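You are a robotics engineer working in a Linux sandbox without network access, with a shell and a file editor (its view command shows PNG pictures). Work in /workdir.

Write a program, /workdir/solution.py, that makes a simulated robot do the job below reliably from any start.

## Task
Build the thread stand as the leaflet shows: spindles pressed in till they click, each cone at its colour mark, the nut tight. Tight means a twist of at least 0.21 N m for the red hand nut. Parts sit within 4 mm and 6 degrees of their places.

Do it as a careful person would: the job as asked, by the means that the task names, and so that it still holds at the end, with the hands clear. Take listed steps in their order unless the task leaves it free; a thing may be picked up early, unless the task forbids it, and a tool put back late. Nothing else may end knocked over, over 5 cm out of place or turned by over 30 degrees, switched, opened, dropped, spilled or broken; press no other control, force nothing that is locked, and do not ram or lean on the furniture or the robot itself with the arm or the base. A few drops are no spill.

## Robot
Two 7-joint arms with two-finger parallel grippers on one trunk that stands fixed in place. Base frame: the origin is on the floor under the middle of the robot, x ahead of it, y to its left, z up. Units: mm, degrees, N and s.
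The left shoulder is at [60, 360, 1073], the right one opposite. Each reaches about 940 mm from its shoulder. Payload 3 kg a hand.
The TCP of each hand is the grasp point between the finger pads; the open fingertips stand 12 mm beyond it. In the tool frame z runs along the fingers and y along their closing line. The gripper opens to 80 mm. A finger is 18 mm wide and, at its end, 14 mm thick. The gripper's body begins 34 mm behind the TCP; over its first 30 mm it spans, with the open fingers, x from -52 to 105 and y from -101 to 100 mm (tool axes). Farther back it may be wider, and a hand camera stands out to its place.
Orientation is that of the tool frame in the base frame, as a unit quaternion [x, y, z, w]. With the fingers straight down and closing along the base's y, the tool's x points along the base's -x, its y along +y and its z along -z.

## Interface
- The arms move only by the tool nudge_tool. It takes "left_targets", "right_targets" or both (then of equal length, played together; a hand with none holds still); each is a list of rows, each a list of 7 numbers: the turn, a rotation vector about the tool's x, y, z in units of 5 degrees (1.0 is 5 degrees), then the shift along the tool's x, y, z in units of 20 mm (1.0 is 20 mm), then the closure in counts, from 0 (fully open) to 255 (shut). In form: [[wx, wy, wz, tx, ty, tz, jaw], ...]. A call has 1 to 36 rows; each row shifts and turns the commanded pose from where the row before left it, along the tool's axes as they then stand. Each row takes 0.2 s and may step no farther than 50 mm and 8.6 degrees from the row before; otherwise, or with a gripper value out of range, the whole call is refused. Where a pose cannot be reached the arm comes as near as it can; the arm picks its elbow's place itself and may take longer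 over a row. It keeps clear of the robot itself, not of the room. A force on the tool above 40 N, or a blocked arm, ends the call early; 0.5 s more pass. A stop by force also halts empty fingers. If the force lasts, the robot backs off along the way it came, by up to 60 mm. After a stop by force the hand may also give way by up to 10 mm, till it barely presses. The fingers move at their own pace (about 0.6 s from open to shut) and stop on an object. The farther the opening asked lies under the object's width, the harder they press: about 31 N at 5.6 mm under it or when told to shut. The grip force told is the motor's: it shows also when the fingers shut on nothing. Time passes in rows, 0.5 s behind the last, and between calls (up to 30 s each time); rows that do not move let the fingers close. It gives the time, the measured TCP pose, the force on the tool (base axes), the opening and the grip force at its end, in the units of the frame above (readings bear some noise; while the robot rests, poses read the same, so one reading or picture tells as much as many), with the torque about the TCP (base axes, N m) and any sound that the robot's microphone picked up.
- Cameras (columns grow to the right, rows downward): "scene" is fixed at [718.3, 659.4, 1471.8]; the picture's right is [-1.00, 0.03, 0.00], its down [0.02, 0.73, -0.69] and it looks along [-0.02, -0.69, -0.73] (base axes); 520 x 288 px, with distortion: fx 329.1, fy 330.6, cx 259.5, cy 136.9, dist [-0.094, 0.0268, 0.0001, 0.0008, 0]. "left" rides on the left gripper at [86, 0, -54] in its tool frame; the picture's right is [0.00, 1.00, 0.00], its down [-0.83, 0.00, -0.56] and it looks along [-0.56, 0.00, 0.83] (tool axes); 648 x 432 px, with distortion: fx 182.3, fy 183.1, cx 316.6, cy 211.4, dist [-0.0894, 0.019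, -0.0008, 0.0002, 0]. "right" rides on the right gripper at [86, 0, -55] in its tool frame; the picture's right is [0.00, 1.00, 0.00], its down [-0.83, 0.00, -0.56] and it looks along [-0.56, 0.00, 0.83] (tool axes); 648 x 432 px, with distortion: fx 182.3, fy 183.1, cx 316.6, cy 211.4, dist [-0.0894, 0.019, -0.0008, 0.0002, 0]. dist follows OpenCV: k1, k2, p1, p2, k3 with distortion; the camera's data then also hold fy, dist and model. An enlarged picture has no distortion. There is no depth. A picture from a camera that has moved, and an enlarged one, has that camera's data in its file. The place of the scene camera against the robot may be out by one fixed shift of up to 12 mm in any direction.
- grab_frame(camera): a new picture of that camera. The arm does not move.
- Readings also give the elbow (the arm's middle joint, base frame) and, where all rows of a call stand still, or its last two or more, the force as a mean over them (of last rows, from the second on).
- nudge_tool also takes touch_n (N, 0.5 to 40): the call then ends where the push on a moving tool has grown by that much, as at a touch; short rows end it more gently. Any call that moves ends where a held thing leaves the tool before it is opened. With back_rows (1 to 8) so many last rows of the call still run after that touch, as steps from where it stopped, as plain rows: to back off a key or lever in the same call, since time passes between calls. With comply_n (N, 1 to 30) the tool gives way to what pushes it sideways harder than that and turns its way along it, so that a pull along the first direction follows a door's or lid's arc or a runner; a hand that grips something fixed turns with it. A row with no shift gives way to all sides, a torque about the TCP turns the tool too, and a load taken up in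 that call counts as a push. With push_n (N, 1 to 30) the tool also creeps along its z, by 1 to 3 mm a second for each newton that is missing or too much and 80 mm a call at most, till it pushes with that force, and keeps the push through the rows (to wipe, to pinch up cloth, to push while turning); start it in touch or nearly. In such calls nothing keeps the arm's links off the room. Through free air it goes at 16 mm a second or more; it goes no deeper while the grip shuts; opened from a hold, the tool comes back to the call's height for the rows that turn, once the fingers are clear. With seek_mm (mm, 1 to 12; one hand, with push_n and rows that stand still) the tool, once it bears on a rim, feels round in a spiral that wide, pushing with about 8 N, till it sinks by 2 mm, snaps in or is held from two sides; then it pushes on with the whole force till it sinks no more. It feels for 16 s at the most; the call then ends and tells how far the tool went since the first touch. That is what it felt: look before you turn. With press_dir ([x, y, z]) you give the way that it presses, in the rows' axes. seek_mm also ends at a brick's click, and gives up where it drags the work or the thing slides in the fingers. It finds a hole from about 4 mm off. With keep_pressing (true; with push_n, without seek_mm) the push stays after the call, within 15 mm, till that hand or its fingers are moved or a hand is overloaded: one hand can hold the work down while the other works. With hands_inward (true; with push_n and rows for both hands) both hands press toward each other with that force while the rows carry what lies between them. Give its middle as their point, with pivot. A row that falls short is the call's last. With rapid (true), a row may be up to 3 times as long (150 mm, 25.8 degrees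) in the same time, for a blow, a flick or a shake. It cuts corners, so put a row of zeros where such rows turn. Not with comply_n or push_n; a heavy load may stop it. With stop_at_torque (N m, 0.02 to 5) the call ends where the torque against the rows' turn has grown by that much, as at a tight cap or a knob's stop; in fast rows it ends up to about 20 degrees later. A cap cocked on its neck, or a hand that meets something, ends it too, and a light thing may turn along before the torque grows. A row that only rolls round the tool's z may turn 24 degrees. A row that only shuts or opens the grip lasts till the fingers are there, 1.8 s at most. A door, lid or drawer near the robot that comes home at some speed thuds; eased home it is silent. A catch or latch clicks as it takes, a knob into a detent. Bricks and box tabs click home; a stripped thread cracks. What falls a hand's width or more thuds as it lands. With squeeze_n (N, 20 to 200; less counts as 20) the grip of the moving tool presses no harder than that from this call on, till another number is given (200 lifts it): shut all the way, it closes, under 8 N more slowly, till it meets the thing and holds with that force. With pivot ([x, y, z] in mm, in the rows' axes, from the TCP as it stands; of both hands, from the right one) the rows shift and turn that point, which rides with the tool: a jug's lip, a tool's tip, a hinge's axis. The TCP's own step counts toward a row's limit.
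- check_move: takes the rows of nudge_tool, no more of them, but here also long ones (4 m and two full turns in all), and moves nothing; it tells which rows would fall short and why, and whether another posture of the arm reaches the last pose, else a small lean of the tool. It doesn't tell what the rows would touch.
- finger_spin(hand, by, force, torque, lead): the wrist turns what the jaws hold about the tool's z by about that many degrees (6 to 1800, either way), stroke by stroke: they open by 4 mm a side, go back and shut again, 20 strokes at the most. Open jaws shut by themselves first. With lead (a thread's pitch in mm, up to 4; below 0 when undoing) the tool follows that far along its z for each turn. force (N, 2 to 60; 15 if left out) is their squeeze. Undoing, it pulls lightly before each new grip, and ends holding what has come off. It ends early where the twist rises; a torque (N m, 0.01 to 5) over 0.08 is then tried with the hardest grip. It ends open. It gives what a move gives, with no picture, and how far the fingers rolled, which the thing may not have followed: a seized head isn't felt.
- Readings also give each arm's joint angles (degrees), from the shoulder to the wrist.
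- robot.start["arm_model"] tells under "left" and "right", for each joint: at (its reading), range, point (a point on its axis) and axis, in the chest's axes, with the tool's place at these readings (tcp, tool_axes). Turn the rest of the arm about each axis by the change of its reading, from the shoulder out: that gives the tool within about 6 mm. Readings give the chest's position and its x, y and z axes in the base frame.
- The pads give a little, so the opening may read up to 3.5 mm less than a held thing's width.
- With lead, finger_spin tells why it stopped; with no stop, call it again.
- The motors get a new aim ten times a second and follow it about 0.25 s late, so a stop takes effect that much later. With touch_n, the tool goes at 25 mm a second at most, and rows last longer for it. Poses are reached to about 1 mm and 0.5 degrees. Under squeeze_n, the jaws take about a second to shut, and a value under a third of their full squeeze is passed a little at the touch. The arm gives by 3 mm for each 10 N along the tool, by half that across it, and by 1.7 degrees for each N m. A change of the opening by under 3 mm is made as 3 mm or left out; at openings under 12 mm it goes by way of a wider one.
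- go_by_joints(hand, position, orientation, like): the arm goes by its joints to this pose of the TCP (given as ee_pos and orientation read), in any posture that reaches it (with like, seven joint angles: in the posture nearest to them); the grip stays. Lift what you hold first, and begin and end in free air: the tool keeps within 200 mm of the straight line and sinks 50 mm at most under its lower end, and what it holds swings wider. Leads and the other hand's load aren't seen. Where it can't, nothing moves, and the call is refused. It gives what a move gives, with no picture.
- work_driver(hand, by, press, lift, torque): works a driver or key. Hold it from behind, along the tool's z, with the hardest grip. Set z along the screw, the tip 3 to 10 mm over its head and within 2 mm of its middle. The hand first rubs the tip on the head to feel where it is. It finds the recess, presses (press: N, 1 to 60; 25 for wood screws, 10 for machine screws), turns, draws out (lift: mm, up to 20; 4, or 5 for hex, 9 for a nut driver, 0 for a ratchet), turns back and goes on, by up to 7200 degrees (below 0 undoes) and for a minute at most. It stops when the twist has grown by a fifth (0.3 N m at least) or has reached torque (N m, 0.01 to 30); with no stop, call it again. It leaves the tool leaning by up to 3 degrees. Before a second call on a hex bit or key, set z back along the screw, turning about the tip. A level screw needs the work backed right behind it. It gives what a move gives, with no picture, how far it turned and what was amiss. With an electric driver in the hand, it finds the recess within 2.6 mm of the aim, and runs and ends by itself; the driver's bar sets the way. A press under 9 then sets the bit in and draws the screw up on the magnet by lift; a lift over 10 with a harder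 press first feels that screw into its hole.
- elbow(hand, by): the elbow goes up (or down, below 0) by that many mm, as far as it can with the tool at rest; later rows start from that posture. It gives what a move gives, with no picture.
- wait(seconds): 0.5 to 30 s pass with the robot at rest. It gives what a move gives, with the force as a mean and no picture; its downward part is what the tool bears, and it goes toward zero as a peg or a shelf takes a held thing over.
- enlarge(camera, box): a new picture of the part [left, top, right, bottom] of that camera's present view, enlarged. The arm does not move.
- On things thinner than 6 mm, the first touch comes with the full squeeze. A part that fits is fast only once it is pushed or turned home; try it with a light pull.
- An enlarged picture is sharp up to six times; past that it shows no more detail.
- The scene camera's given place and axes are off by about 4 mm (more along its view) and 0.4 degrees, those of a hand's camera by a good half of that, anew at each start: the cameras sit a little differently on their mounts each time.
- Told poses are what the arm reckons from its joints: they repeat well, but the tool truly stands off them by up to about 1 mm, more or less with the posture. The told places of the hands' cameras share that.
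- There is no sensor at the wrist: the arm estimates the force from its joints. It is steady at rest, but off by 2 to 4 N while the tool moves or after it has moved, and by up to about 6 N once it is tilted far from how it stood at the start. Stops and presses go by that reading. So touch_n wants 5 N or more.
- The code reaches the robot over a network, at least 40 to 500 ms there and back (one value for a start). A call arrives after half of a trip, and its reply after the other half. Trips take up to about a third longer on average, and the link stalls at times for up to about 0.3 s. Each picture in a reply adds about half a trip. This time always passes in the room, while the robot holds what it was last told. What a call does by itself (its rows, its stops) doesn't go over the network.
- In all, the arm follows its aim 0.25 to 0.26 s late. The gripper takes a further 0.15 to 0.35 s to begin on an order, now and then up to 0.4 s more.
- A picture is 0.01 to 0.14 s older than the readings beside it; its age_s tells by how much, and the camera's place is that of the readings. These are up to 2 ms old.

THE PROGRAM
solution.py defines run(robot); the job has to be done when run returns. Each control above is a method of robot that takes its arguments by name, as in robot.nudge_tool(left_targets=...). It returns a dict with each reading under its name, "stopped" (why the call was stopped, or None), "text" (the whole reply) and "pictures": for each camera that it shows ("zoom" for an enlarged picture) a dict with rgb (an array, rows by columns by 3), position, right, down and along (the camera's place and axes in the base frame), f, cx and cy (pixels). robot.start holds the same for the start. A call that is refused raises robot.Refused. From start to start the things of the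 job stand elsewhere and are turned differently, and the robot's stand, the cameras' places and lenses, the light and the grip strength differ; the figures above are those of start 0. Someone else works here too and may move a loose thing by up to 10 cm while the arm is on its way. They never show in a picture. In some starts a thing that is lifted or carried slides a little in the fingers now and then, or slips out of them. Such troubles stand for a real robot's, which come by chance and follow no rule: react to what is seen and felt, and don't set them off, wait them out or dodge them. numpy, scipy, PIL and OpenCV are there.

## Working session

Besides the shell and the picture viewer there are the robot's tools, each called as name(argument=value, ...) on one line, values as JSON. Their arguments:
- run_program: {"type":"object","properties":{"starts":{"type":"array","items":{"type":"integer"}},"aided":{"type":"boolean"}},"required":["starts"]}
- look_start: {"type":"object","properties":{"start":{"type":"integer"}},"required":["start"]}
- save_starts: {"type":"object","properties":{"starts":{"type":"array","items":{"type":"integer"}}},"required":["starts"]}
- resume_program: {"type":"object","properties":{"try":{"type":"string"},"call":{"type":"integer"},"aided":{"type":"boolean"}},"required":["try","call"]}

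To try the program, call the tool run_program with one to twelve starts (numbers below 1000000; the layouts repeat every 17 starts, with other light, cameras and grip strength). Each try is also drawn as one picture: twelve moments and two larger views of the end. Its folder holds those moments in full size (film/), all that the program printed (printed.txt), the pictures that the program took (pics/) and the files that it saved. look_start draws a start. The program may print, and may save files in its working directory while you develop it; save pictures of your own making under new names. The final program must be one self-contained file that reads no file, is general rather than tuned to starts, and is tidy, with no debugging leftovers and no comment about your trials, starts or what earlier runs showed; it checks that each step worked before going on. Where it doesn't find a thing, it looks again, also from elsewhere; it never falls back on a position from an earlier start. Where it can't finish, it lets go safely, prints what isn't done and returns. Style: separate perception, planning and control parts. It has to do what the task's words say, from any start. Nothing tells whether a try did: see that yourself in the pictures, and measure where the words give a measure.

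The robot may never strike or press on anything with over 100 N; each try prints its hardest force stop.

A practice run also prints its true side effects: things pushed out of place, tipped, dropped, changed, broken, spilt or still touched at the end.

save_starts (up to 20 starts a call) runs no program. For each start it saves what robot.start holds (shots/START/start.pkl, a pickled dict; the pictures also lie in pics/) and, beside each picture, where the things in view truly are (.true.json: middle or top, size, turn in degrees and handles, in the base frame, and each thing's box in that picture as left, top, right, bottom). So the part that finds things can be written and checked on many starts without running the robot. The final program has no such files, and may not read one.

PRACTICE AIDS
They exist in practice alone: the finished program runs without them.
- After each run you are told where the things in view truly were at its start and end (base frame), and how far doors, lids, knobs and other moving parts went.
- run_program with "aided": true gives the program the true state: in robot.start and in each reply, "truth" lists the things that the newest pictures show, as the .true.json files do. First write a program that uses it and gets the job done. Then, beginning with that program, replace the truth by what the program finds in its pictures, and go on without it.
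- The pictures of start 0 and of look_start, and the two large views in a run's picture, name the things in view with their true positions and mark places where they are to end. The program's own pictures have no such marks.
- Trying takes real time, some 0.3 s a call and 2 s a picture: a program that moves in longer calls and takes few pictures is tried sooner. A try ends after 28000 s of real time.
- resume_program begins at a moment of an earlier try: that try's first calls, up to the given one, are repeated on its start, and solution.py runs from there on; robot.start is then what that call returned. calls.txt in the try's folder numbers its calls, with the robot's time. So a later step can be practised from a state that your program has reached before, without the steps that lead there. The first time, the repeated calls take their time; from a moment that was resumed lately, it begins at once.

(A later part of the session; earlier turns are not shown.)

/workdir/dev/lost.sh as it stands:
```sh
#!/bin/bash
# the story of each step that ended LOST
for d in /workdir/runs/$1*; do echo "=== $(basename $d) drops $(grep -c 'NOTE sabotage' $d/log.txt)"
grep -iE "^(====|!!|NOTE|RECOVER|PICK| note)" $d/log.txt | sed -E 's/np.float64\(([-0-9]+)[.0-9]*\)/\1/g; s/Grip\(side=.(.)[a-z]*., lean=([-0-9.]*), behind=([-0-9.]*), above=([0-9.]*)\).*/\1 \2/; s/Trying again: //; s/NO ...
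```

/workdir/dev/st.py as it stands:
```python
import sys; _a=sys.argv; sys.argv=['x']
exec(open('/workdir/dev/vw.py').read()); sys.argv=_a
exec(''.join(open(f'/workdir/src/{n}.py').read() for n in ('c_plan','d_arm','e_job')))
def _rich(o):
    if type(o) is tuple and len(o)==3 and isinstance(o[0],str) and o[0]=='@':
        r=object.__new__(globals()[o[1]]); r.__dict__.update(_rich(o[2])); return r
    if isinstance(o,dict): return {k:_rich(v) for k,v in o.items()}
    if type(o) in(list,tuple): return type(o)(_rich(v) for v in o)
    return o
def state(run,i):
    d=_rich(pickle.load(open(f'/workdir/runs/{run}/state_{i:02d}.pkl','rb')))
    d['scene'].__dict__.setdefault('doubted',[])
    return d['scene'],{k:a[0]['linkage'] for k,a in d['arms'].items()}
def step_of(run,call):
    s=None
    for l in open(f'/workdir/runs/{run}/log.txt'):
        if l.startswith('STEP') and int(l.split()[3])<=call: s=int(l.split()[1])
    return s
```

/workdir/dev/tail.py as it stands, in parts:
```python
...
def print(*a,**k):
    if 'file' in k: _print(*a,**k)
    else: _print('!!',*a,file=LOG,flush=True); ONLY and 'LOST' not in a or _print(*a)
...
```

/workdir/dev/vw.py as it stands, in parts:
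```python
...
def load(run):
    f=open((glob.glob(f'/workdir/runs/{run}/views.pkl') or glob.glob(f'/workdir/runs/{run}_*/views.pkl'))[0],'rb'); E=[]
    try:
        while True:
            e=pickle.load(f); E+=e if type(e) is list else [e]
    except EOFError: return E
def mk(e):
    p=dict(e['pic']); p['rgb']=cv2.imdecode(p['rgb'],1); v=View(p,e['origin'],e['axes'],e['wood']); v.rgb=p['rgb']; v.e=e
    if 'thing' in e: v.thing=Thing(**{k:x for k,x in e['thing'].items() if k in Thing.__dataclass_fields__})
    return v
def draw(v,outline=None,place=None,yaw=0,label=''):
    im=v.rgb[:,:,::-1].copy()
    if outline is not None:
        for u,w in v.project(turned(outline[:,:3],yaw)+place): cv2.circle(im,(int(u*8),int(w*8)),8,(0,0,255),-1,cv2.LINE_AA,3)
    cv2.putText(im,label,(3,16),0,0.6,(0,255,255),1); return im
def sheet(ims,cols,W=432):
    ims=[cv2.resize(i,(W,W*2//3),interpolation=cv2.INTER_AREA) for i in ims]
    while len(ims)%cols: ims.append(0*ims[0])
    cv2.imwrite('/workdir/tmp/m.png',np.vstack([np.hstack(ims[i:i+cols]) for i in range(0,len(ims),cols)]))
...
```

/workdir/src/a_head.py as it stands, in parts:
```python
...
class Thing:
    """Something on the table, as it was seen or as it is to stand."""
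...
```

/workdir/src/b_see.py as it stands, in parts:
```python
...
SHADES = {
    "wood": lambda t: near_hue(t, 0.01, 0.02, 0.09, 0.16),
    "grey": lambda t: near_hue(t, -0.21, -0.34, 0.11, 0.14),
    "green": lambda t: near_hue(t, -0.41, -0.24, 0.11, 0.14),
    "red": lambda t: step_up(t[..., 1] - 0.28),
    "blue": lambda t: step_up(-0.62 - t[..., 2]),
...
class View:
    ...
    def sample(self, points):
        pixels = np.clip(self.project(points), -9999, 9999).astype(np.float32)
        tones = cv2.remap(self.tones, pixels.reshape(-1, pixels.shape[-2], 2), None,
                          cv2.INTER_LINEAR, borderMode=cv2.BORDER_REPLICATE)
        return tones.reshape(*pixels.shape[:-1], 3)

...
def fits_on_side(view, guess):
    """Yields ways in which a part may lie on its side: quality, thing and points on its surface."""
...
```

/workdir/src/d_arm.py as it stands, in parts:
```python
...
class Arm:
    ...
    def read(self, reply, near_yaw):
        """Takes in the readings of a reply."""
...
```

run_program(starts=[46,47,48,49,50,51,53,55,57,59], aided=true)

```text
start 46: the program ran to its end; ended at 1019 s after 425 calls; force stops 0; side effects: none; picture: runs/034_start46/film.png
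truly, at the start (base frame, mm): stand base middle [777.0, 8.0, 762.0], turned -93.0 degrees; black cone plate middle [562.0, -176.0, 745.0], turned -93.0 degrees; cone holder middle [662.0, 145.0, 757.0], turned -88.0 degrees; red thread cone middle [646.0, 344.0, 794.0], turned -73.0 degrees; black cone plate middle [583.0, -281.0, 745.0], turned -71.0 degrees; cone holder middle [662.0, 77.0, 757.0], turned -106.0 degrees; white thread cone middle [805.0, 225.0, 794.0], turned -81.0 degrees; black cone plate middle [642.0, -177.0, 745.0], turned -88.0 degrees; cone holder middle [638.0, -36.0, 757.0], turned -71.0 degrees; blue thread cone middle [807.0, 319.0, 794.0], turned -93.0 degrees; black cone plate middle [720.0, -335.0, 745.0], turned -76.0 degrees; cone holder middle [742.0, -192.0, 757.0], turned -74.0 degrees; yellow thread cone middle [689.0, 258.0, 794.0], turned -90.0 degrees; square mast middle [851.0, -211.0, 851.0], turned -95.0 degrees; thread guide bar middle [556.0, 35.0, 746.0], turned -90.0 degrees; spindle middle [847.0, -256.0, 795.0], turned -95.0 degrees
truly, at the end (base frame, mm): stand base middle [777.0, 8.0, 762.0], turned -93.0 degrees; black cone plate middle [562.0, -176.0, 745.0], turned -93.0 degrees; cone holder middle [662.0, 145.0, 757.0], turned -88.0 degrees; red thread cone middle [646.0, 344.0, 794.0], turned -73.0 degrees; black cone plate middle [583.0, -281.0, 745.0], turned -71.0 degrees; cone holder middle [662.0, 77.0, 757.0], turned -106.0 degrees; white thread cone middle [805.0, 225.0, 794.0], turned -81.0 degrees; black cone plate middle [642.0, -177.0, 745.0], turned -88.0 degrees; cone holder middle [638.0, -36.0, 757.0], turned -71.0 degrees; blue thread cone middle [807.0, 319.0, 794.0], turned -93.0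 degrees; black cone plate middle [720.0, -335.0, 745.0], turned -76.0 degrees; cone holder middle [742.0, -192.0, 757.0], turned -74.0 degrees; yellow thread cone middle [689.0, 258.0, 794.0], turned -90.0 degrees; square mast middle [785.0, 7.0, 862.0], turned -95.0 degrees; thread guide bar middle [785.0, 7.0, 952.0], turned 87.0 degrees; spindle middle [779.0, -117.0, 806.0], turned -88.0 degrees

start 47: the program ran to its end; ended at 1410 s after 677 calls; force stops 1, the hardest at 40 N; side effects: ts arm on the floor; picture: runs/034_start47/film.png
truly, at the start (base frame, mm): stand base middle [785.0, 22.0, 762.0], turned -83.0 degrees; black cone plate middle [597.0, -220.0, 745.0], turned -69.0 degrees; cone holder middle [665.0, 100.0, 757.0], turned -120.0 degrees; red thread cone middle [624.0, 354.0, 794.0], turned -78.0 degrees; black cone plate middle [608.0, -333.0, 745.0], turned -98.0 degrees; cone holder middle [657.0, 21.0, 757.0], turned -86.0 degrees; white thread cone middle [836.0, 232.0, 794.0], turned -87.0 degrees; black cone plate middle [702.0, -195.0, 745.0], turned -84.0 degrees; cone holder middle [650.0, -32.0, 757.0], turned -88.0 degrees; blue thread cone middle [830.0, 329.0, 794.0], turned -79.0 degrees; black cone plate middle [703.0, -318.0, 745.0], turned -65.0 degrees; cone holder middle [636.0, -120.0, 757.0], turned -109.0 degrees; yellow thread cone middle [725.0, 247.0, 794.0], turned -69.0 degrees; square mast middle [827.0, -224.0, 851.0], turned -78.0 degrees; thread guide bar middle [571.0, -28.0, 746.0], turned -84.0 degrees; spindle middle [836.0, -268.0, 795.0], turned -78.0 degrees
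truly, at the end (base frame, mm): stand base middle [785.0, 22.0, 762.0], turned -83.0 degrees; black cone plate middle [597.0, -220.0, 745.0], turned -69.0 degrees; cone holder middle [665.0, 100.0, 757.0], turned -120.0 degrees; red thread cone middle [624.0, 354.0, 794.0], turned -78.0 degrees; black cone plate middle [550.0, -409.0, 745.0], turned -99.0 degrees; cone holder middle [657.0, 21.0, 757.0], turned -86.0 degrees; white thread cone middle [836.0, 232.0, 794.0], turned -87.0 degrees; black cone plate middle [702.0, -195.0, 745.0], turned -84.0 degrees; cone holder middle [650.0, -32.0, 757.0], turned -88.0 degrees; blue thread cone middle [830.0, 329.0, 794.0], turned -79.0 degrees; black cone plate middle [703.0, -318.0, 745.0], turned -65.0 degrees; cone holder middle [636.0, -120.0, 757.0], turned -109.0 degrees; yellow thread cone middle [725.0, 247.0, 794.0], turned -69.0 degrees; square mast middle [793.0, 23.0, 862.0], turned -86.0 degrees; thread guide bar middle [471.0, 242.0, 11.0], turned 154.0 degrees; spindle middle [808.0, -100.0, 806.0], turned -86.0 degrees
LOST no bar is to be had

start 48: the program ran to its end; ended at 1245 s after 604 calls; force stops 1, the hardest at 40 N; side effects: none; picture: runs/034_start48/film.png
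truly, at the start (base frame, mm): stand base middle [793.0, 6.0, 762.0], turned -102.0 degrees; black cone plate middle [650.0, -215.0, 745.0], turned -82.0 degrees; cone holder middle [622.0, 119.0, 757.0], turned -107.0 degrees; red thread cone middle [581.0, 308.0, 794.0], turned -101.0 degrees; black cone plate middle [634.0, -303.0, 745.0], turned -99.0 degrees; cone holder middle [632.0, 52.0, 757.0], turned -82.0 degrees; white thread cone middle [791.0, 246.0, 794.0], turned -113.0 degrees; black cone plate middle [730.0, -210.0, 745.0], turned -90.0 degrees; cone holder middle [672.0, -34.0, 757.0], turned -85.0 degrees; blue thread cone middle [701.0, 354.0, 794.0], turned -90.0 degrees; black cone plate middle [731.0, -339.0, 745.0], turned -86.0 degrees; cone holder middle [660.0, -90.0, 757.0], turned -72.0 degrees; yellow thread cone middle [705.0, 223.0, 794.0], turned -78.0 degrees; square mast middle [893.0, -218.0, 851.0], turned -112.0 degrees; thread guide bar middle [565.0, -35.0, 746.0], turned -92.0 degrees; spindle middle [876.0, -260.0, 795.0], turned -112.0 degrees
truly, at the end (base frame, mm): stand base middle [793.0, 6.0, 762.0], turned -102.0 degrees; black cone plate middle [650.0, -215.0, 745.0], turned -82.0 degrees; cone holder middle [622.0, 119.0, 757.0], turned -107.0 degrees; red thread cone middle [581.0, 308.0, 794.0], turned -101.0 degrees; black cone plate middle [634.0, -303.0, 745.0], turned -99.0 degrees; cone holder middle [632.0, 52.0, 757.0], turned -82.0 degrees; white thread cone middle [791.0, 246.0, 794.0], turned -113.0 degrees; black cone plate middle [730.0, -210.0, 745.0], turned -90.0 degrees; cone holder middle [672.0, -29.0, 757.0], turned -82.0 degrees; blue thread cone middle [701.0, 354.0, 794.0], turned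 -90.0 degrees; black cone plate middle [731.0, -339.0, 745.0], turned -86.0 degrees; cone holder middle [638.0, -97.0, 757.0], turned -61.0 degrees; yellow thread cone middle [705.0, 223.0, 794.0], turned -78.0 degrees; square mast middle [801.0, 4.0, 862.0], turned 77.0 degrees; thread guide bar middle [801.0, 5.0, 952.0], turned 76.0 degrees; spindle middle [775.0, -117.0, 806.0], turned -101.0 degrees

start 49: the program ran to its end; ended at 1604 s after 623 calls; force stops 1, the hardest at 40 N; side effects: none; picture: runs/034_start49/film.png
truly, at the start (base frame, mm): stand base middle [761.0, 22.0, 762.0], turned -92.0 degrees; black cone plate middle [577.0, -202.0, 745.0], turned -106.0 degrees; cone holder middle [661.0, 128.0, 757.0], turned -100.0 degrees; red thread cone middle [617.0, 332.0, 794.0], turned -68.0 degrees; black cone plate middle [633.0, -306.0, 745.0], turned -115.0 degrees; cone holder middle [662.0, 54.0, 757.0], turned -91.0 degrees; white thread cone middle [796.0, 241.0, 794.0], turned -89.0 degrees; black cone plate middle [698.0, -217.0, 745.0], turned -111.0 degrees; cone holder middle [664.0, -50.0, 757.0], turned -112.0 degrees; blue thread cone middle [781.0, 327.0, 794.0], turned -125.0 degrees; black cone plate middle [738.0, -315.0, 745.0], turned -90.0 degrees; cone holder middle [650.0, -123.0, 757.0], turned -71.0 degrees; yellow thread cone middle [698.0, 227.0, 794.0], turned -88.0 degrees; square mast middle [850.0, -242.0, 851.0], turned -100.0 degrees; thread guide bar middle [562.0, 65.0, 746.0], turned -96.0 degrees; spindle middle [842.0, -286.0, 795.0], turned -100.0 degrees
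truly, at the end (base frame, mm): stand base middle [761.0, 22.0, 762.0], turned -92.0 degrees; black cone plate middle [577.0, -202.0, 745.0], turned -106.0 degrees; cone holder middle [661.0, 128.0, 757.0], turned -100.0 degrees; red thread cone middle [617.0, 332.0, 794.0], turned -68.0 degrees; black cone plate middle [633.0, -306.0, 745.0], turned -115.0 degrees; cone holder middle [662.0, 54.0, 757.0], turned -91.0 degrees; white thread cone middle [796.0, 241.0, 794.0], turned -89.0 degrees; black cone plate middle [698.0, -217.0, 745.0], turned -111.0 degrees; cone holder middle [664.0, -50.0, 757.0], turned -112.0 degrees; blue thread cone middle [781.0, 327.0, 794.0], turned -125.0 degrees; black cone plate middle [738.0, -315.0, 745.0], turned -90.0 degrees; cone holder middle [650.0, -123.0, 757.0], turned -71.0 degrees; yellow thread cone middle [698.0, 227.0, 794.0], turned -88.0 degrees; square mast middle [824.0, 24.0, 778.0], turned -78.0 degrees; thread guide bar middle [547.0, 50.0, 746.0], turned -97.0 degrees; spindle middle [765.0, -102.0, 806.0], turned -158.0 degrees
LOST no mast is to be had
LOST the place for the bar is not where it was
LOST the place for the nut is not where it was

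start 50: the program ran to its end; ended at 2206 s after 930 calls; force stops 0; side effects: ts arm on the floor; picture: runs/034_start50/film.png
truly, at the start (base frame, mm): stand base middle [760.0, 21.0, 762.0], turned -92.0 degrees; black cone plate middle [641.0, -209.0, 745.0], turned -80.0 degrees; cone holder middle [602.0, -2.0, 757.0], turned -74.0 degrees; red thread cone middle [686.0, 323.0, 794.0], turned -97.0 degrees; black cone plate middle [575.0, -311.0, 745.0], turned -107.0 degrees; cone holder middle [642.0, 92.0, 757.0], turned -92.0 degrees; white thread cone middle [794.0, 256.0, 794.0], turned -97.0 degrees; black cone plate middle [736.0, -201.0, 745.0], turned -90.0 degrees; cone holder middle [657.0, -16.0, 757.0], turned -87.0 degrees; blue thread cone middle [816.0, 363.0, 794.0], turned -101.0 degrees; black cone plate middle [728.0, -300.0, 745.0], turned -82.0 degrees; cone holder middle [618.0, -93.0, 757.0], turned -66.0 degrees; yellow thread cone middle [721.0, 237.0, 794.0], turned -92.0 degrees; square mast middle [842.0, -226.0, 851.0], turned -84.0 degrees; thread guide bar middle [551.0, -28.0, 746.0], turned -90.0 degrees; spindle middle [847.0, -270.0, 795.0], turned -84.0 degrees
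truly, at the end (base frame, mm): stand base middle [760.0, 21.0, 762.0], turned -92.0 degrees; black cone plate middle [641.0, -209.0, 745.0], turned -80.0 degrees; cone holder middle [602.0, -2.0, 757.0], turned -74.0 degrees; red thread cone middle [686.0, 323.0, 794.0], turned -97.0 degrees; black cone plate middle [575.0, -311.0, 745.0], turned -107.0 degrees; cone holder middle [642.0, 92.0, 757.0], turned -92.0 degrees; white thread cone middle [794.0, 256.0, 794.0], turned -97.0 degrees; black cone plate middle [742.0, -203.0, 745.0], turned -76.0 degrees; cone holder middle [657.0, -16.0, 757.0], turned -87.0 degrees; blue thread cone middle [816.0, 363.0, 794.0], turned -101.0 degrees; black cone plate middle [728.0, -300.0, 745.0], turned -82.0 degrees; cone holder middle [618.0, -93.0, 757.0], turned -66.0 degrees; yellow thread cone middle [721.0, 237.0, 794.0], turned -92.0 degrees; square mast middle [768.0, 21.0, 862.0], turned -95.0 degrees; thread guide bar middle [385.0, 197.0, 6.0], turned 167.0 degrees; spindle middle [763.0, -103.0, 806.0], turned -116.0 degrees
LOST no bar is to be had

start 51: the program ran to its end; ended at 1172 s after 487 calls; force stops 0; side effects: none; picture: runs/034_start51/film.png
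truly, at the start (base frame, mm): stand base middle [803.0, 13.0, 762.0], turned -90.0 degrees; black cone plate middle [626.0, -218.0, 745.0], turned -85.0 degrees; cone holder middle [660.0, 133.0, 757.0], turned -86.0 degrees; red thread cone middle [603.0, 299.0, 794.0], turned -64.0 degrees; black cone plate middle [636.0, -297.0, 745.0], turned -88.0 degrees; cone holder middle [709.0, 57.0, 757.0], turned -94.0 degrees; white thread cone middle [817.0, 243.0, 794.0], turned -86.0 degrees; black cone plate middle [732.0, -222.0, 745.0], turned -82.0 degrees; cone holder middle [663.0, -51.0, 757.0], turned -113.0 degrees; blue thread cone middle [832.0, 333.0, 794.0], turned -119.0 degrees; black cone plate middle [720.0, -304.0, 745.0], turned -96.0 degrees; cone holder middle [681.0, -120.0, 757.0], turned -111.0 degrees; yellow thread cone middle [684.0, 206.0, 794.0], turned -89.0 degrees; square mast middle [839.0, -237.0, 851.0], turned -98.0 degrees; thread guide bar middle [599.0, -5.0, 746.0], turned -97.0 degrees; spindle middle [833.0, -281.0, 795.0], turned -98.0 degrees
truly, at the end (base frame, mm): stand base middle [803.0, 13.0, 762.0], turned -90.0 degrees; black cone plate middle [626.0, -218.0, 745.0], turned -85.0 degrees; cone holder middle [660.0, 133.0, 757.0], turned -86.0 degrees; red thread cone middle [569.0, -1.0, 794.0], turned -94.0 degrees; black cone plate middle [636.0, -297.0, 745.0], turned -88.0 degrees; cone holder middle [692.0, 64.0, 757.0], turned -90.0 degrees; white thread cone middle [817.0, 243.0, 794.0], turned -86.0 degrees; black cone plate middle [732.0, -222.0, 745.0], turned -82.0 degrees; cone holder middle [663.0, -51.0, 757.0], turned -113.0 degrees; blue thread cone middle [832.0, 333.0, 794.0], turned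 -119.0 degrees; black cone plate middle [720.0, -304.0, 745.0], turned -96.0 degrees; cone holder middle [681.0, -120.0, 757.0], turned -111.0 degrees; yellow thread cone middle [684.0, 206.0, 794.0], turned -89.0 degrees; square mast middle [811.0, 13.0, 862.0], turned -92.0 degrees; thread guide bar middle [811.0, 13.0, 952.0], turned 84.0 degrees; spindle middle [811.0, -39.0, 806.0], turned -77.0 degrees
LOST no spindle is to be had

start 53: the program ran to its end; ended at 1828 s after 671 calls; force stops 0; side effects: ts mast on the floor; picture: runs/034_start53/film.png
truly, at the start (base frame, mm): stand base middle [777.0, 11.0, 762.0], turned -84.0 degrees; black cone plate middle [576.0, -209.0, 745.0], turned -101.0 degrees; cone holder middle [666.0, 103.0, 757.0], turned -100.0 degrees; red thread cone middle [603.0, 319.0, 794.0], turned -85.0 degrees; black cone plate middle [617.0, -327.0, 745.0], turned -99.0 degrees; cone holder middle [635.0, 45.0, 757.0], turned -87.0 degrees; white thread cone middle [791.0, 232.0, 794.0], turned -103.0 degrees; black cone plate middle [732.0, -203.0, 745.0], turned -94.0 degrees; cone holder middle [652.0, -40.0, 757.0], turned -65.0 degrees; blue thread cone middle [716.0, 315.0, 794.0], turned -104.0 degrees; black cone plate middle [750.0, -298.0, 745.0], turned -72.0 degrees; cone holder middle [638.0, -103.0, 757.0], turned -80.0 degrees; yellow thread cone middle [694.0, 225.0, 794.0], turned -92.0 degrees; square mast middle [875.0, -238.0, 851.0], turned -99.0 degrees; thread guide bar middle [574.0, 8.0, 746.0], turned -95.0 degrees; spindle middle [868.0, -283.0, 795.0], turned -99.0 degrees
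truly, at the end (base frame, mm): stand base middle [777.0, 11.0, 762.0], turned -84.0 degrees; black cone plate middle [576.0, -209.0, 745.0], turned -101.0 degrees; cone holder middle [666.0, 103.0, 757.0], turned -100.0 degrees; red thread cone middle [602.0, 319.0, 794.0], turned -85.0 degrees; black cone plate middle [617.0, -327.0, 745.0], turned -99.0 degrees; cone holder middle [635.0, 45.0, 757.0], turned -87.0 degrees; white thread cone middle [791.0, 232.0, 794.0], turned -103.0 degrees; black cone plate middle [732.0, -203.0, 745.0], turned -94.0 degrees; cone holder middle [652.0, -40.0, 757.0], turned -65.0 degrees; blue thread cone middle [716.0, 315.0, 794.0], turned -104.0 degrees; black cone plate middle [750.0, -298.0, 745.0], turned -72.0 degrees; cone holder middle [638.0, -103.0, 757.0], turned -80.0 degrees; yellow thread cone middle [694.0, 225.0, 794.0], turned -92.0 degrees; square mast middle [447.0, 270.0, 106.0], turned 71.0 degrees; thread guide bar middle [642.0, 332.0, 746.0], turned -85.0 degrees; spindle middle [791.0, -40.0, 806.0], turned -168.0 degrees
LOST no spindle is to be had
LOST no mast is to be had
LOST the place for the bar is not where it was
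LOST the place for the nut is not where it was

start 55: the program ran to its end; ended at 1825 s after 751 calls; force stops 0; side effects: none; picture: runs/034_start55/film.png
truly, at the start (base frame, mm): stand base middle [816.0, 12.0, 762.0], turned -101.0 degrees; black cone plate middle [647.0, -214.0, 745.0], turned -83.0 degrees; cone holder middle [653.0, 155.0, 757.0], turned -119.0 degrees; red thread cone middle [615.0, 288.0, 794.0], turned -127.0 degrees; black cone plate middle [561.0, -273.0, 745.0], turned -100.0 degrees; cone holder middle [652.0, 91.0, 757.0], turned -92.0 degrees; white thread cone middle [896.0, 255.0, 794.0], turned -89.0 degrees; black cone plate middle [729.0, -223.0, 745.0], turned -97.0 degrees; cone holder middle [636.0, -4.0, 757.0], turned -63.0 degrees; blue thread cone middle [807.0, 349.0, 794.0], turned -96.0 degrees; black cone plate middle [725.0, -339.0, 745.0], turned -73.0 degrees; cone holder middle [623.0, -97.0, 757.0], turned -110.0 degrees; yellow thread cone middle [732.0, 264.0, 794.0], turned -70.0 degrees; square mast middle [811.0, -208.0, 851.0], turned -74.0 degrees; thread guide bar middle [563.0, -70.0, 746.0], turned -89.0 degrees; spindle middle [824.0, -252.0, 795.0], turned -74.0 degrees
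truly, at the end (base frame, mm): stand base middle [816.0, 12.0, 762.0], turned -101.0 degrees; black cone plate middle [647.0, -214.0, 745.0], turned -84.0 degrees; cone holder middle [653.0, 155.0, 757.0], turned -119.0 degrees; red thread cone middle [615.0, 288.0, 794.0], turned -127.0 degrees; black cone plate middle [563.0, -275.0, 745.0], turned -100.0 degrees; cone holder middle [652.0, 91.0, 757.0], turned -92.0 degrees; white thread cone middle [896.0, 255.0, 794.0], turned -89.0 degrees; black cone plate middle [731.0, -227.0, 745.0], turned -95.0 degrees; cone holder middle [636.0, -4.0, 757.0], turned -63.0 degrees; blue thread cone middle [807.0, 349.0, 794.0], turned -96.0 degrees; black cone plate middle [719.0, -342.0, 745.0], turned -74.0 degrees; cone holder middle [623.0, -97.0, 757.0], turned -110.0 degrees; yellow thread cone middle [732.0, 264.0, 794.0], turned -70.0 degrees; square mast middle [840.0, 32.0, 764.0], turned -171.0 degrees; thread guide bar middle [588.0, -151.0, 752.0], turned -87.0 degrees; spindle middle [801.0, -111.0, 806.0], turned -115.0 degrees
LOST no mast is to be had
LOST the place for the bar is not where it was
LOST the place for the nut is not where it was

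start 57: the program ran to its end; ended at 1551 s after 678 calls; force stops 0; side effects: none; picture: runs/034_start57/film.png
truly, at the start (base frame, mm): stand base middle [800.0, 20.0, 762.0], turned -93.0 degrees; black cone plate middle [607.0, -184.0, 745.0], turned -79.0 degrees; cone holder middle [575.0, 20.0, 757.0], turned -83.0 degrees; red thread cone middle [672.0, 364.0, 794.0], turned -62.0 degrees; black cone plate middle [598.0, -296.0, 745.0], turned -81.0 degrees; cone holder middle [680.0, 64.0, 757.0], turned -74.0 degrees; white thread cone middle [836.0, 250.0, 794.0], turned -61.0 degrees; black cone plate middle [730.0, -216.0, 745.0], turned -115.0 degrees; cone holder middle [669.0, -36.0, 757.0], turned -91.0 degrees; blue thread cone middle [791.0, 355.0, 794.0], turned -74.0 degrees; black cone plate middle [765.0, -331.0, 745.0], turned -121.0 degrees; cone holder middle [671.0, -99.0, 757.0], turned -90.0 degrees; yellow thread cone middle [727.0, 263.0, 794.0], turned -106.0 degrees; square mast middle [854.0, -234.0, 851.0], turned -89.0 degrees; thread guide bar middle [621.0, 8.0, 746.0], turned -90.0 degrees; spindle middle [855.0, -279.0, 795.0], turned -89.0 degrees
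truly, at the end (base frame, mm): stand base middle [800.0, 20.0, 762.0], turned -93.0 degrees; black cone plate middle [605.0, -185.0, 745.0], turned -78.0 degrees; cone holder middle [575.0, 20.0, 757.0], turned -83.0 degrees; red thread cone middle [672.0, 364.0, 794.0], turned -62.0 degrees; black cone plate middle [598.0, -296.0, 745.0], turned -81.0 degrees; cone holder middle [680.0, 64.0, 757.0], turned -74.0 degrees; white thread cone middle [836.0, 250.0, 794.0], turned -61.0 degrees; black cone plate middle [769.0, -247.0, 745.0], turned -114.0 degrees; cone holder middle [648.0, -78.0, 757.0], turned -161.0 degrees; blue thread cone middle [791.0, 355.0, 794.0], turned -74.0 degrees; black cone plate middle [765.0, -331.0, 745.0], turned -121.0 degrees; cone holder middle [641.0, -160.0, 757.0], turned -152.0 degrees; yellow thread cone middle [727.0, 263.0, 794.0], turned -106.0 degrees; square mast middle [808.0, 19.0, 862.0], turned -91.0 degrees; thread guide bar middle [808.0, 19.0, 952.0], turned 85.0 degrees; spindle middle [805.0, -32.0, 806.0], turned -81.0 degrees
LOST no spindle is to be had

start 59: the program ran to its end; ended at 1368 s after 549 calls; force stops 0; side effects: none; picture: runs/034_start59/film.png
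truly, at the start (base frame, mm): stand base middle [811.0, 9.0, 762.0], turned -80.0 degrees; black cone plate middle [606.0, -190.0, 745.0], turned -90.0 degrees; cone holder middle [628.0, 90.0, 757.0], turned -61.0 degrees; red thread cone middle [581.0, 308.0, 794.0], turned -101.0 degrees; black cone plate middle [620.0, -304.0, 745.0], turned -83.0 degrees; cone holder middle [686.0, 48.0, 757.0], turned -78.0 degrees; white thread cone middle [839.0, 234.0, 794.0], turned -91.0 degrees; black cone plate middle [685.0, -219.0, 745.0], turned -97.0 degrees; cone holder middle [642.0, -40.0, 757.0], turned -94.0 degrees; blue thread cone middle [881.0, 316.0, 794.0], turned -78.0 degrees; black cone plate middle [736.0, -343.0, 745.0], turned -80.0 degrees; cone holder middle [623.0, -125.0, 757.0], turned -100.0 degrees; yellow thread cone middle [720.0, 243.0, 794.0], turned -79.0 degrees; square mast middle [834.0, -221.0, 851.0], turned -92.0 degrees; thread guide bar middle [563.0, -5.0, 746.0], turned -84.0 degrees; spindle middle [832.0, -266.0, 795.0], turned -92.0 degrees
truly, at the end (base frame, mm): stand base middle [811.0, 9.0, 762.0], turned -80.0 degrees; black cone plate middle [606.0, -190.0, 745.0], turned -90.0 degrees; cone holder middle [628.0, 90.0, 757.0], turned -61.0 degrees; red thread cone middle [581.0, 308.0, 794.0], turned -101.0 degrees; black cone plate middle [620.0, -304.0, 745.0], turned -83.0 degrees; cone holder middle [686.0, 48.0, 757.0], turned -78.0 degrees; white thread cone middle [839.0, 234.0, 794.0], turned -91.0 degrees; black cone plate middle [685.0, -219.0, 745.0], turned -97.0 degrees; cone holder middle [639.0, -38.0, 757.0], turned -93.0 degrees; blue thread cone middle [881.0, 316.0, 794.0], turned -78.0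 degrees; black cone plate middle [736.0, -343.0, 745.0], turned -80.0 degrees; cone holder middle [604.0, -114.0, 757.0], turned -87.0 degrees; yellow thread cone middle [720.0, 243.0, 794.0], turned -79.0 degrees; square mast middle [819.0, 10.0, 862.0], turned -82.0 degrees; thread guide bar middle [757.0, 31.0, 762.0], turned -80.0 degrees; spindle middle [832.0, -266.0, 795.0], turned -92.0 degrees
LOST the fallen part is no longer where it was
LOST the base is nowhere to be seen
```

```bash
cd /workdir; grep -h TIGHT runs/034_*/log.txt | cut -c1-330; N=8 W=170 dev/lost.sh 034; grep -c "NOTE sabotage" runs/034_*/log.txt | tr '\n' ' '; grep -h "force" runs/034_*/log.txt | grep -v touch | cut -c1-220
```

```text
TIGHT [(None, -94.0), (0.52, None, -96.0), (0.64, None, -97.0), (0.6, None, -96.0), (0.49, None, -96.0), (0.56, None, -96.0), (0.44, None, -96.0), (0.31, None, -96.0), (0.16, None, -96.0)] 0.0 (None, -95.0)
TIGHT [(None, -86.0), (0.57, None, -87.0), (0.5, None, -87.0), (0.41, None, -87.0), (0.3, None, -87.0), (0.47, None, -87.0), (0.27, None, -86.0), (0.32, None, -86.0), (0.24, None, -86.0)] 0.12 (None, -86.0)
TIGHT [(None, 76.0), (0.35, None, 74.0), (0.67, None, 74.0), (0.61, None, 74.0), (0.42, None, 74.0), (0.52, None, 74.0), (0.36, None, 74.0), (0.39, None, 74.0), (0.39, None, 75.0)] 0.13 (None, 77.0)
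TIGHT [(None, -94.0), (0.73, None, -96.0), (0.61, None, -96.0), (0.42, None, -96.0), (0.57, None, -96.0), (0.86, None, -97.0), (0.99, None, -97.0), (0.77, None, -97.0), (0.64, None, -97.0)] 0.12 (None, -95.0)
TIGHT [(None, -87.0), (-0.14, None, -91.0), (0.27, None, -93.0), (0.48, None, -94.0), (0.31, None, -94.0), (0.25, None, -93.0), (0.13, None, -93.0), (0.21, None, -93.0), (0.14, None, -93.0)] -0.22 (None, -92.0)
TIGHT [(None, -91.0), (0.06, None, -93.0), (0.21, None, -96.0), (0.23, None, -96.0), (0.14, None, -96.0), (0.3, None, -96.0), (0.44, None, -97.0), (0.64, None, -97.0), (0.73, None, -97.0)] 0.09 (None, -91.0)
TIGHT [(None, -83.0), (0.51, None, -84.0), (0.41, None, -84.0), (0.38, None, -84.0), (0.33, None, -84.0), (0.26, None, -83.0), (0.14, None, -83.0), (0.14, None, -83.0), (0.15, None, -83.0)] -0.11 (None, -82.0)
=== 034_start46 drops 2
=== 034_start47 drops 4
==== ('bar',)
  PICK bar [571 -28 740 ] l 35
  sabotage [ 476 259 1001 158 35] 0.0
  RECOVER [('thread guide bar', [471, 242, 11], 154, 90)]
  !! no bar is to be had.
  !! LOST no bar is to be had
=== 034_start48 drops 4
=== 034_start49 drops 6
==== ('mast',)
  sabotage [745 21 993 -2 37] 0.0
  fallen 72 fallen mast [816 23 766] 14 0 q 0.72 True [([824, 24, 778], -78, 109)]
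  RECOVER [('square mast', [824, 24, 778], -78, 109), ('spindle', [765, -102, 806], -158, 180)]
  fallen 74 fallen mast [819 23 771] 14 0 q 0.69 True [([824, 24, 778], -78, 109)]
  !! no mast is to be had.
  fallen 82 fallen mast [819 23 771] 14 0 q 0.68 True [([824, 24, 778], -78, 109)]
  fallen 86 fallen mast [819 23 771] 14 0 q 0.71 True [([824, 24, 778], -78, 109)]
  !! LOST no mast is to be had
==== ('bar',)
  PICK bar [612 51 740 ] l 20
  !! the place for the bar is not where it was.
  put back
  PICK bar [614 49 740 ] l 35
  !! the bar is no longer where it was.
  PICK bar [549 51 740 ] l 30
  PICK bar [549 52 740 ] l 30
  !! LOST the place for the bar is not where it was
==== ('nut',)
  PICK nut [602 243 740 ] l 30
  !! the place for the nut is not where it was.
  PICK nut [611 0 740 ] r 30
  PICK nut [ 571 -399 740 ] r 30
  PICK nut [ 572 -399 740 ] r 30
  !! LOST the place for the nut is not where it was
=== 034_start50 drops 6
==== ('bar',)
  PICK bar [551 -27 740 ] l 20
  sabotage [ 527 199 1002 179 19] 0.0
  !! no bar is to be had.
  !! LOST no bar is to be had
=== 034_start51 drops 1
==== ('spindle', -124.0)
  fallen 60 fallen spindle [ 857 -169 740 ] 41 0 q 0.65 True []
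  !! no spindle is to be had.
  !! LOST no spindle is to be had
=== 034_start53 drops 6
==== ('spindle', -124.0)
  !! no spindle is to be had.
  RECOVER [('spindle', [791, -40, 806], -168, 180)]
  !! LOST no spindle is to be had
==== ('mast',)
  PICK mast [ 875 -238 745 ] r 40
  sabotage [743 -38 992 3 39] 0.0
  standing 75 mast [758 -69 756 ] 0 q 0.75
  PICK mast [758 -70 751] l 40
  sabotage [ 449 231 1065 169 40 ] 0.0
  !! no mast is to be had.
  !! LOST no mast is to be had
==== ('bar',)
  !! the place for the bar is not where it was.
  put back
  sabotage [573 8 883 84 30 ] 21.4
  PICK bar [574 1 740 ] l 30
  sabotage [ 590 333 1002 106 29] 0.0
  PICK bar [640 336 740 ] l 30
  PICK bar [642 333 740 ] l 30
  !! LOST the place for the bar is not where it was
==== ('nut',)
  PICK nut [589 256 740 ] l 35
  !! the place for the nut is not where it was.
  PICK nut [860 401 740 ] l 30
  !! the nut slipped out of the fingers.
  PICK nut [848 361 740 ] l 30
  PICK nut [820 401 740 ] l 30
  PICK nut [819 401 740 ] l 30
  !! LOST the place for the nut is not where it was
=== 034_start55 drops 7
==== ('mast',)
  PICK mast [730 170 740] r 40
  sabotage [ 802 15 1057 -11 40] 0.0
  fallen 93 fallen mast [839 31 756 ] -32 0 q 0.81 True [([840, 32, 764], -171, 90)]
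  RECOVER [('square mast', [840, 32, 764], -171, 90)]
  fallen 95 fallen mast [840 31 756 ] -32 0 q 0.81 True [([840, 32, 764], -171, 90)]
  !! no mast is to be had.
  fallen 99 fallen mast [839 31 756 ] -32 0 q 0.82 True [([840, 32, 764], -171, 90)]
  !! LOST no mast is to be had
==== ('bar',)
  PICK bar [ 581 -147 740 ] r 40
  PICK bar [ 582 -147 740 ] r 40
  !! the bar slipped out of the fingers.
  RECOVER [('square mast', [840, 32, 764], -171, 90), ('thread guide bar', [586, -152, 752], -87, 4)]
  PICK bar [ 587 -151 740 ] r 40
  RECOVER [('square mast', [840, 32, 764], -171, 90), ('thread guide bar', [587, -150, 752], -87, 4)]
  PICK bar [ 588 -149 740 ] r 40
  !! LOST the place for the bar is not where it was
==== ('nut',)
  PICK nut [579 128 740 ] r 30
  !! the place for the nut is not where it was.
  !! the nut slipped out of the fingers.
  RECOVER [('square mast', [840, 32, 764], -171, 90), ('thread guide bar', [588, -151, 752], -87, 4)]
  PICK nut [ 602 -397 740 ] r 30
  PICK nut [ 601 -399 740 ] r 30
  PICK nut [ 591 -398 740 ] r 35
  !! LOST the place for the nut is not where it was
=== 034_start57 drops 3
==== ('spindle', -124.0)
   note fallen 99 fallen spindle [796 34 782] -90 0 q 0.47 False []
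   note fallen 102 fallen spindle [790 -8 774] 81 0 q 0.41 False [([805, -32, 806], -81, 0)]
  standing 105 spindle [803 62 772 ] -9 q 0.68
  standing 107 spindle [789 -52 756 ] -20 q 0.65
   note fallen 110 fallen spindle [752 2 756 ] 78 0 q 0.49 False []
   note fallen 115 fallen spindle [796 15 784 ] 84 0 q 0.48 False []
   note fallen 118 fallen spindle [790 -8 774] 81 0 q 0.43 False [([805, -32, 806], -81, 0)]
  !! LOST no spindle is to be had
=== 034_start59 drops 4
==== ('spindle', 124.0)
   note fallen 66 fallen spindle [641 -82 740 ] 63 0 q 0.72 False []
  !! the hand was stopped on its way.
  standing 67 spindle [651 -32 740 ] -44 q 0.65
   note fallen 70 fallen spindle [642 -82 740] 63 0 q 0.67 False []
  standing 71 spindle [ 655 -150 740 ] -42 q 0.70
   note fallen 74 fallen spindle [656 -49 740 ] 66 0 q 0.58 False []
  fallen 80 fallen spindle [640 -86 740 ] 64 0 q 0.70 True []
  !! LOST the fallen part is no longer where it was
==== ('bar',)
  PICK bar [563 -3 740 ] l 40
  sabotage [ 786 33 1003 280 39] 0.0
  !! LOST the base is nowhere to be seen
runs/034_start46/log.txt:2 runs/034_start47/log.txt:4 runs/034_start48/log.txt:4 runs/034_start49/log.txt:6 runs/034_start50/log.txt:6 runs/034_start51/log.txt:1 runs/034_start53/log.txt:6 runs/034_start55/log.txt:7 runs/034_start57/log.txt:3 runs/034_start59/log.txt:4     522 l [547.2  51.  757.   83.1  30. ] e [-0.2  1.   0.   0.3  0.4] F [-2.5  1.  -2. ] T 0.07 g 21.9 q43,-15  ['stops so far: 1, the hardest at 40 N', 'stopped in row 24 (left hand): the force on the tool passed its l
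```

```bash
cd /workdir; for s in 51 53 57; do echo == $s; grep -n "NOTE sabotage\|slipped\|LOST" runs/034_start$s/log.txt | head -5 | cut -c1-120; done; awk '/^====/{n++} n==1' runs/034_start59/log.txt | grep -iE "NOTE|!!|PICK|stopped|reach" | cut -c1-200 | head -30; cat > tmp/v4.py <<'E'
import sys; a=sys.argv[1:]; sys.argv=['x']
exec(open('/workdir/dev/st.py').read())
ims=[];C={}
for x in a:
    r,i=x.split(':'); E=C.setdefault(r,None) or load(r); C[r]=E; ims.append(draw(mk(E[int(i)]),label=x[4:]))
sheet(ims,min(3,len(ims)),520)
E
```

```text
== 51
33:NOTE sabotage [ 803.8 -195.4  962.8   11.6   39.9] 0.0
108:!! Trying again: the spindle slipped out of the fingers.
283:!! LOST no spindle is to be had
== 53
33:NOTE sabotage [ 798.4 -148.7  965.8   15.6   35. ] 0.0
125:NOTE sabotage [ 784.3 -121.8  913.5   17.9   30.3] 0.0
280:!! LOST no spindle is to be had
294:NOTE sabotage [743.6 -38.2 992.8   3.5  39.9] 0.0
323:NOTE sabotage [ 449.3  231.1 1065.2  169.9   40. ] 0.0
== 57
60:NOTE sabotage [ 803.4 -183.   951.1  -25.9   34.9] 0.0
144:NOTE sabotage [798.8  13.1 903.6 -25.7  25. ] 0.0
223:NOTE sabotage [793.8  36.5 902.2 -24.8  25. ] 0.0
490:!! LOST no spindle is to be had
PICK spindle [ 827.8 -399.7  745. ] Grip(side='right', lean=40, behind=0, above=76) [ 827.8 -399.7  821.     0.    40. ] -> [797.  133.5 839.   35.2  40. ]
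NOTE sabotage [ 780.8 -128.8  953.7   18.4   40. ] 0.0
!! Trying again: dropped 32.
NOTE standing 13 spindle [688.7  -3.7 740. ] -4 q 0.69
 note fallen 16 fallen spindle [640.  -84.8 740. ] 63 0.0 q 0.69 False []
 note fallen 18 fallen spindle [648.  -67.3 740. ] 66 0.0 q 0.83 False []
NOTE standing 19 spindle [652.7 -31.7 740. ] 12 q 0.73
NOTE standing 21 spindle [ 654.5 -152.8  740. ] -46 q 0.69
NOTE standing 26 spindle [ 644.7 -100.4  740. ] -49 q 0.69
 note fallen 29 fallen spindle [642.  -82.6 740. ] 63 0.0 q 0.67 False []
NOTE posture right [-10.4, 10.3, 0.2, 114.8, -6.0, 35.4, -165.7] [ 0.3  0.1 -0.4 -0.1 -0.1]
NOTE fallen 33 fallen spindle [640.4 -86.  740. ] 64 0.0 q 0.72 True []
 note fallen 35 fallen spindle [640.4 -84.  740. ] 63 0.0 q 0.67 False []
!! Trying again: the fallen part is no longer where it was.
 note fallen 38 fallen spindle [640.  -85.9 740. ] 63 0.0 q 0.68 False []
NOTE standing 39 spindle [ 655.1 -150.6  740. ] -41 q 0.68
 note fallen 42 fallen spindle [656.  -50.6 740. ] 66 0.0 q 0.59 False []
NOTE fallen 48 fallen spindle [640.3 -85.9 740. ] 64 0.0 q 0.68 True []
 note fallen 50 fallen spindle [640.3 -85.9 740. ] 63 0.0 q 0.66 False []
!! Trying again: the fallen part is no longer where it was.
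NOTE standing 51 spindle [652.8 -31.8 740. ] 18 q 0.69
 note fallen 54 fallen spindle [642.  -81.2 740. ] 63 0.0 q 0.68 False []
NOTE standing 55 spindle [ 654.7 -150.7  740. ] -40 q 0.69
 note fallen 58 fallen spindle [656. -50. 740.] 66 0.0 q 0.59 False []
NOTE fallen 64 fallen spindle [641.4 -86.1 740. ] 66 0.0 q 0.65 True []
 note fallen 66 fallen spindle [641.4 -82.1 740. ] 63 0.0 q 0.72 False []
!! Trying again: the fallen part is no longer where it was.
    191 r [ 700. -480. 1050.  -20.   20.] e [-45.3 179.4 -69.8  21.7   7.7] F [ 0.5 -1.  -0.9] T -0.09 g 79.8 q26,-24  ['right hand out of reach, approached as far as the arm can: row 9 (row 9: joint 
!! Trying again: the hand was stopped on its way.
    192 r [ 654.7 -300.6 1100.     1.7   27.7] e [  -1.7    0.  -112.    -0.5    0.6] F [-0.4 -1.5  1.2] T -0.02 g 79.8 q25,-25  ['right hand out of reach, approached as far as the arm can: row 2 (row
```

```bash
cd /workdir; for s in 51 53 57; do grep -n "survey" runs/034_start$s/log.txt | awk -F: -v n=$(grep -n "LOST no spindle" runs/034_start$s/log.txt | cut -d: -f1) '$1<n{print $2}' | awk '{printf "%s ",$2}'; echo; done; sed -n 100,135p runs/034_start51/log.txt | grep -E "NOTE|note|!!|PICK|survey" | cut -c1-150;  grep -n -A8 "191 r" runs/034_start59/log.txt | cut -c1-260; python3 tmp/v4.py 034_start59:18 034_start59:35 034_start59:34 034_start51:60 034_start51:59 034_start57:98
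```

```text
2 3 4 9 11 12 15 18 20 22 27 29 31 32 34 36 38 40 42 44 47 49 52 54 59 61 62 63 65 66 67 69 70 71 
2 3 4 9 11 12 14 16 18 23 25 30 32 34 35 37 39 41 43 45 47 50 52 57 59 60 61 63 64 65 67 68 69 
2 3 4 9 14 16 17 19 20 22 24 26 29 31 32 35 37 39 41 44 46 47 50 51 53 55 57 59 60 61 62 63 64 65 70 75 77 78 80 81 82 83 85 86 88 89 90 92 93 95 96 97 98 100 101 103 104 105 107 109 111 112 113 114 116 117 119 120 
  survey 29 s2 p4 h4 c4 m1 b1 n1
!! Trying again: the spindle slipped out of the fingers.
  survey 31 s1 p4 h4 c4 m1 b1 n1
  survey 32 s1 p4 h4 c4 m1 b1 n1
  survey 34 s1 p4 h4 c4 m1 b1 n1
NOTE fallen 35 fallen spindle [714.3  58.7 740. ] 69 0.0 q 0.63 True []
  survey 36 s1 p4 h4 c4 m1 b1 n1
NOTE fallen 37 fallen spindle [ 856.9 -169.3  740. ] 41 0.0 q 0.67 True []
  survey 38 s1 p4 h4 c4 m1 b1 n1
NOTE fallen 39 fallen spindle [713.5  59.2 740. ] 69 0.0 q 0.63 True []
NOTE take fallen spindle Grip(side='right', lean=np.float64(0.0), behind=-40.0, above=16.0) [ 699.    21.9  756.  -111.2    0. ] -> fallen spindle [ 5
206:    191 r [ 700. -480. 1050.  -20.   20.] e [-45.3 179.4 -69.8  21.7   7.7] F [ 0.5 -1.  -0.9] T -0.09 g 79.8 q26,-24  ['right hand out of reach, approached as far as the arm can: row 9 (row 9: joint 5, 6 at its end (1 is at the shoulder); short by 10']
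207-!! Trying again: the hand was stopped on its way.
208-    192 r [ 654.7 -300.6 1100.     1.7   27.7] e [  -1.7    0.  -112.    -0.5    0.6] F [-0.4 -1.5  1.2] T -0.02 g 79.8 q25,-25  ['right hand out of reach, approached as far as the arm can: row 2 (row 2: joint 5, 6 at its end (1 is at the shoulder); short 
209-NOTE posture right [7.8, 4.4, 4.5, 116.8, -9.5, 34.6, -161.2] [-0.3  0.3  0.6  0.1 -0. ]
210-    194 r [ 700. -480. 1050.  -20.   20.] e [ 0.1  0.2 -0.1  0.2 -0.2] F [-0.1 -0.3  0.7] T -0.04 g 79.8 q10,-5  
211-    195 l [ 690.  230. 1010.    0.   25.] e [-0.6 -0.5  0.   0.2 -0.2] F [-1.4  1.5 -0.8] T -0.09 g 80.0 q12,20  
212-    196 l grip 80.0 80.0 [ 689.5  229.5 1010.1    0.2   24.8] F [-1.4  1.5 -0.7] T -0.11 
213-  survey 67 s3 p4 h4 c4 m1 b1 n1
214-NOTE standing 67 spindle [651.8 -32.9 740. ] -44 q 0.65
```

View /workdir/tmp/m.png

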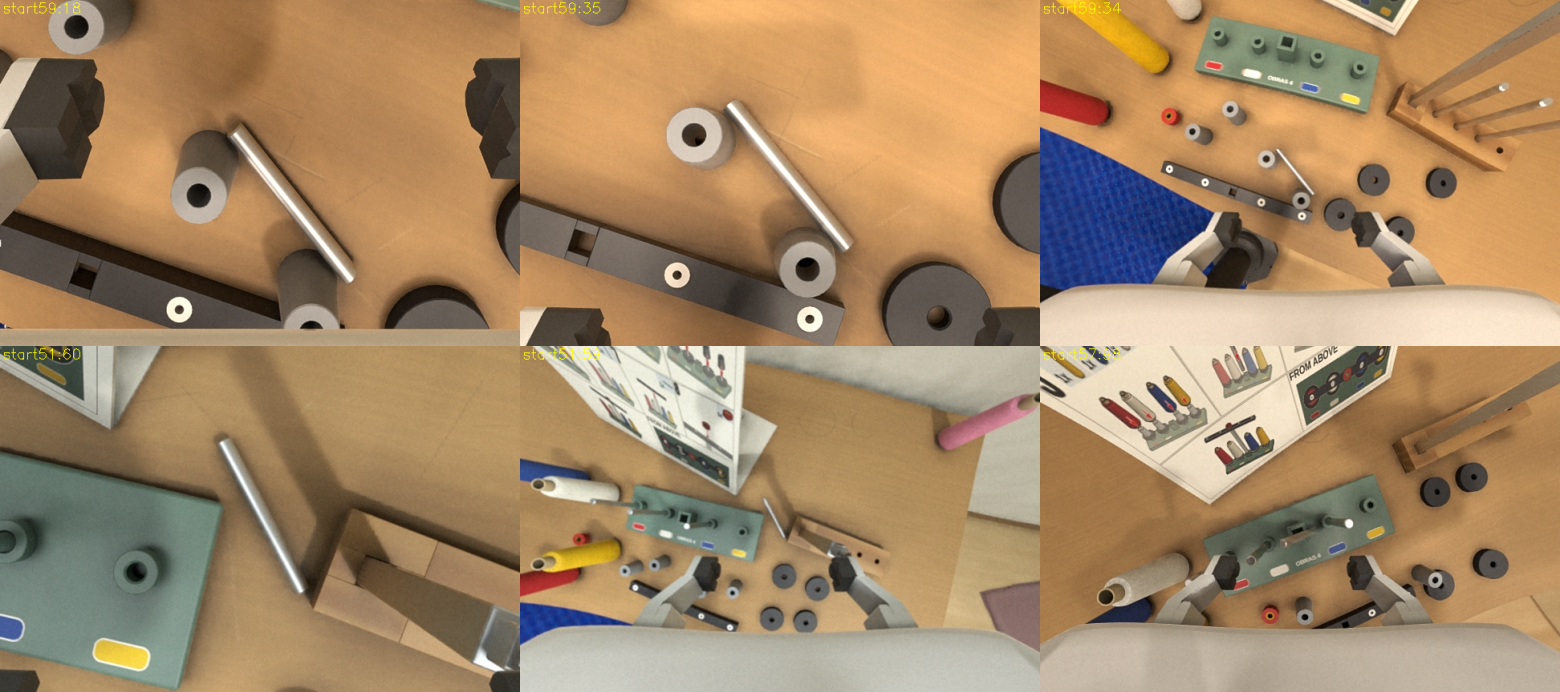

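```bash
cd /workdir; cat > tmp/v5.py <<'E'
import sys; a=sys.argv[1:]; sys.argv=['x']
exec(open('/workdir/dev/st.py').read())
for r,ii in (('034_start59',(18,35,33)),('034_start57',(99,115))):
  E=load(r)
  for i in ii:
    v=mk(E[i]); g=Thing(**E[i]['guess']); q,t,s=max(fits_on_side(v,g),key=lambda f:f[0]); T=v.sample(s)
    print(i,round(q,2),t.place,round(t.yaw),t.slope,'wood',E[i]['wood'],'tones',np.percentile(T,[10,50,90],axis=0).T.round(2).tolist(),SHADES['metal'](T).mean().round(2))
E
python3 tmp/v5.py; python3 tmp/v4.py 034_start57:99 034_start57:115 034_start57:85 034_start53:32 034_start53:34 034_start53:63
```

```text
18 0.83 [640.29 -86.48 740.  ] 64 0.0 wood [4.98 0.29 0.43] tones [[0.56, 0.57, 0.57], [-0.29, -0.28, -0.28], [-0.41, -0.41, -0.4]] 0.48
35 0.67 [640.31 -86.03 740.  ] 64 0.0 wood [4.98 0.29 0.43] tones [[0.57, 0.57, 0.58], [-0.29, -0.29, -0.28], [-0.42, -0.42, -0.41]] 0.44
33 0.72 [640.37 -85.98 740.  ] 64 0.0 wood [4.98 0.29 0.43] tones [[0.42, 0.53, 0.54], [-0.27, -0.26, -0.23], [-0.39, -0.38, -0.35]] 0.67
99 0.47 [804.82  43.39 773.55] -86 0.0 wood [4.82 0.27 0.4 ] tones [[-0.28, -0.2, -0.15], [-0.35, -0.17, -0.09], [-0.27, -0.23, -0.11]] 0.34
115 0.48 [804.43  -1.95 784.  ] 88 0.0 wood [4.82 0.27 0.4 ] tones [[-0.61, -0.26, -0.2], [-0.34, -0.25, -0.13], [-0.27, -0.2, -0.14]] 0.33
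```

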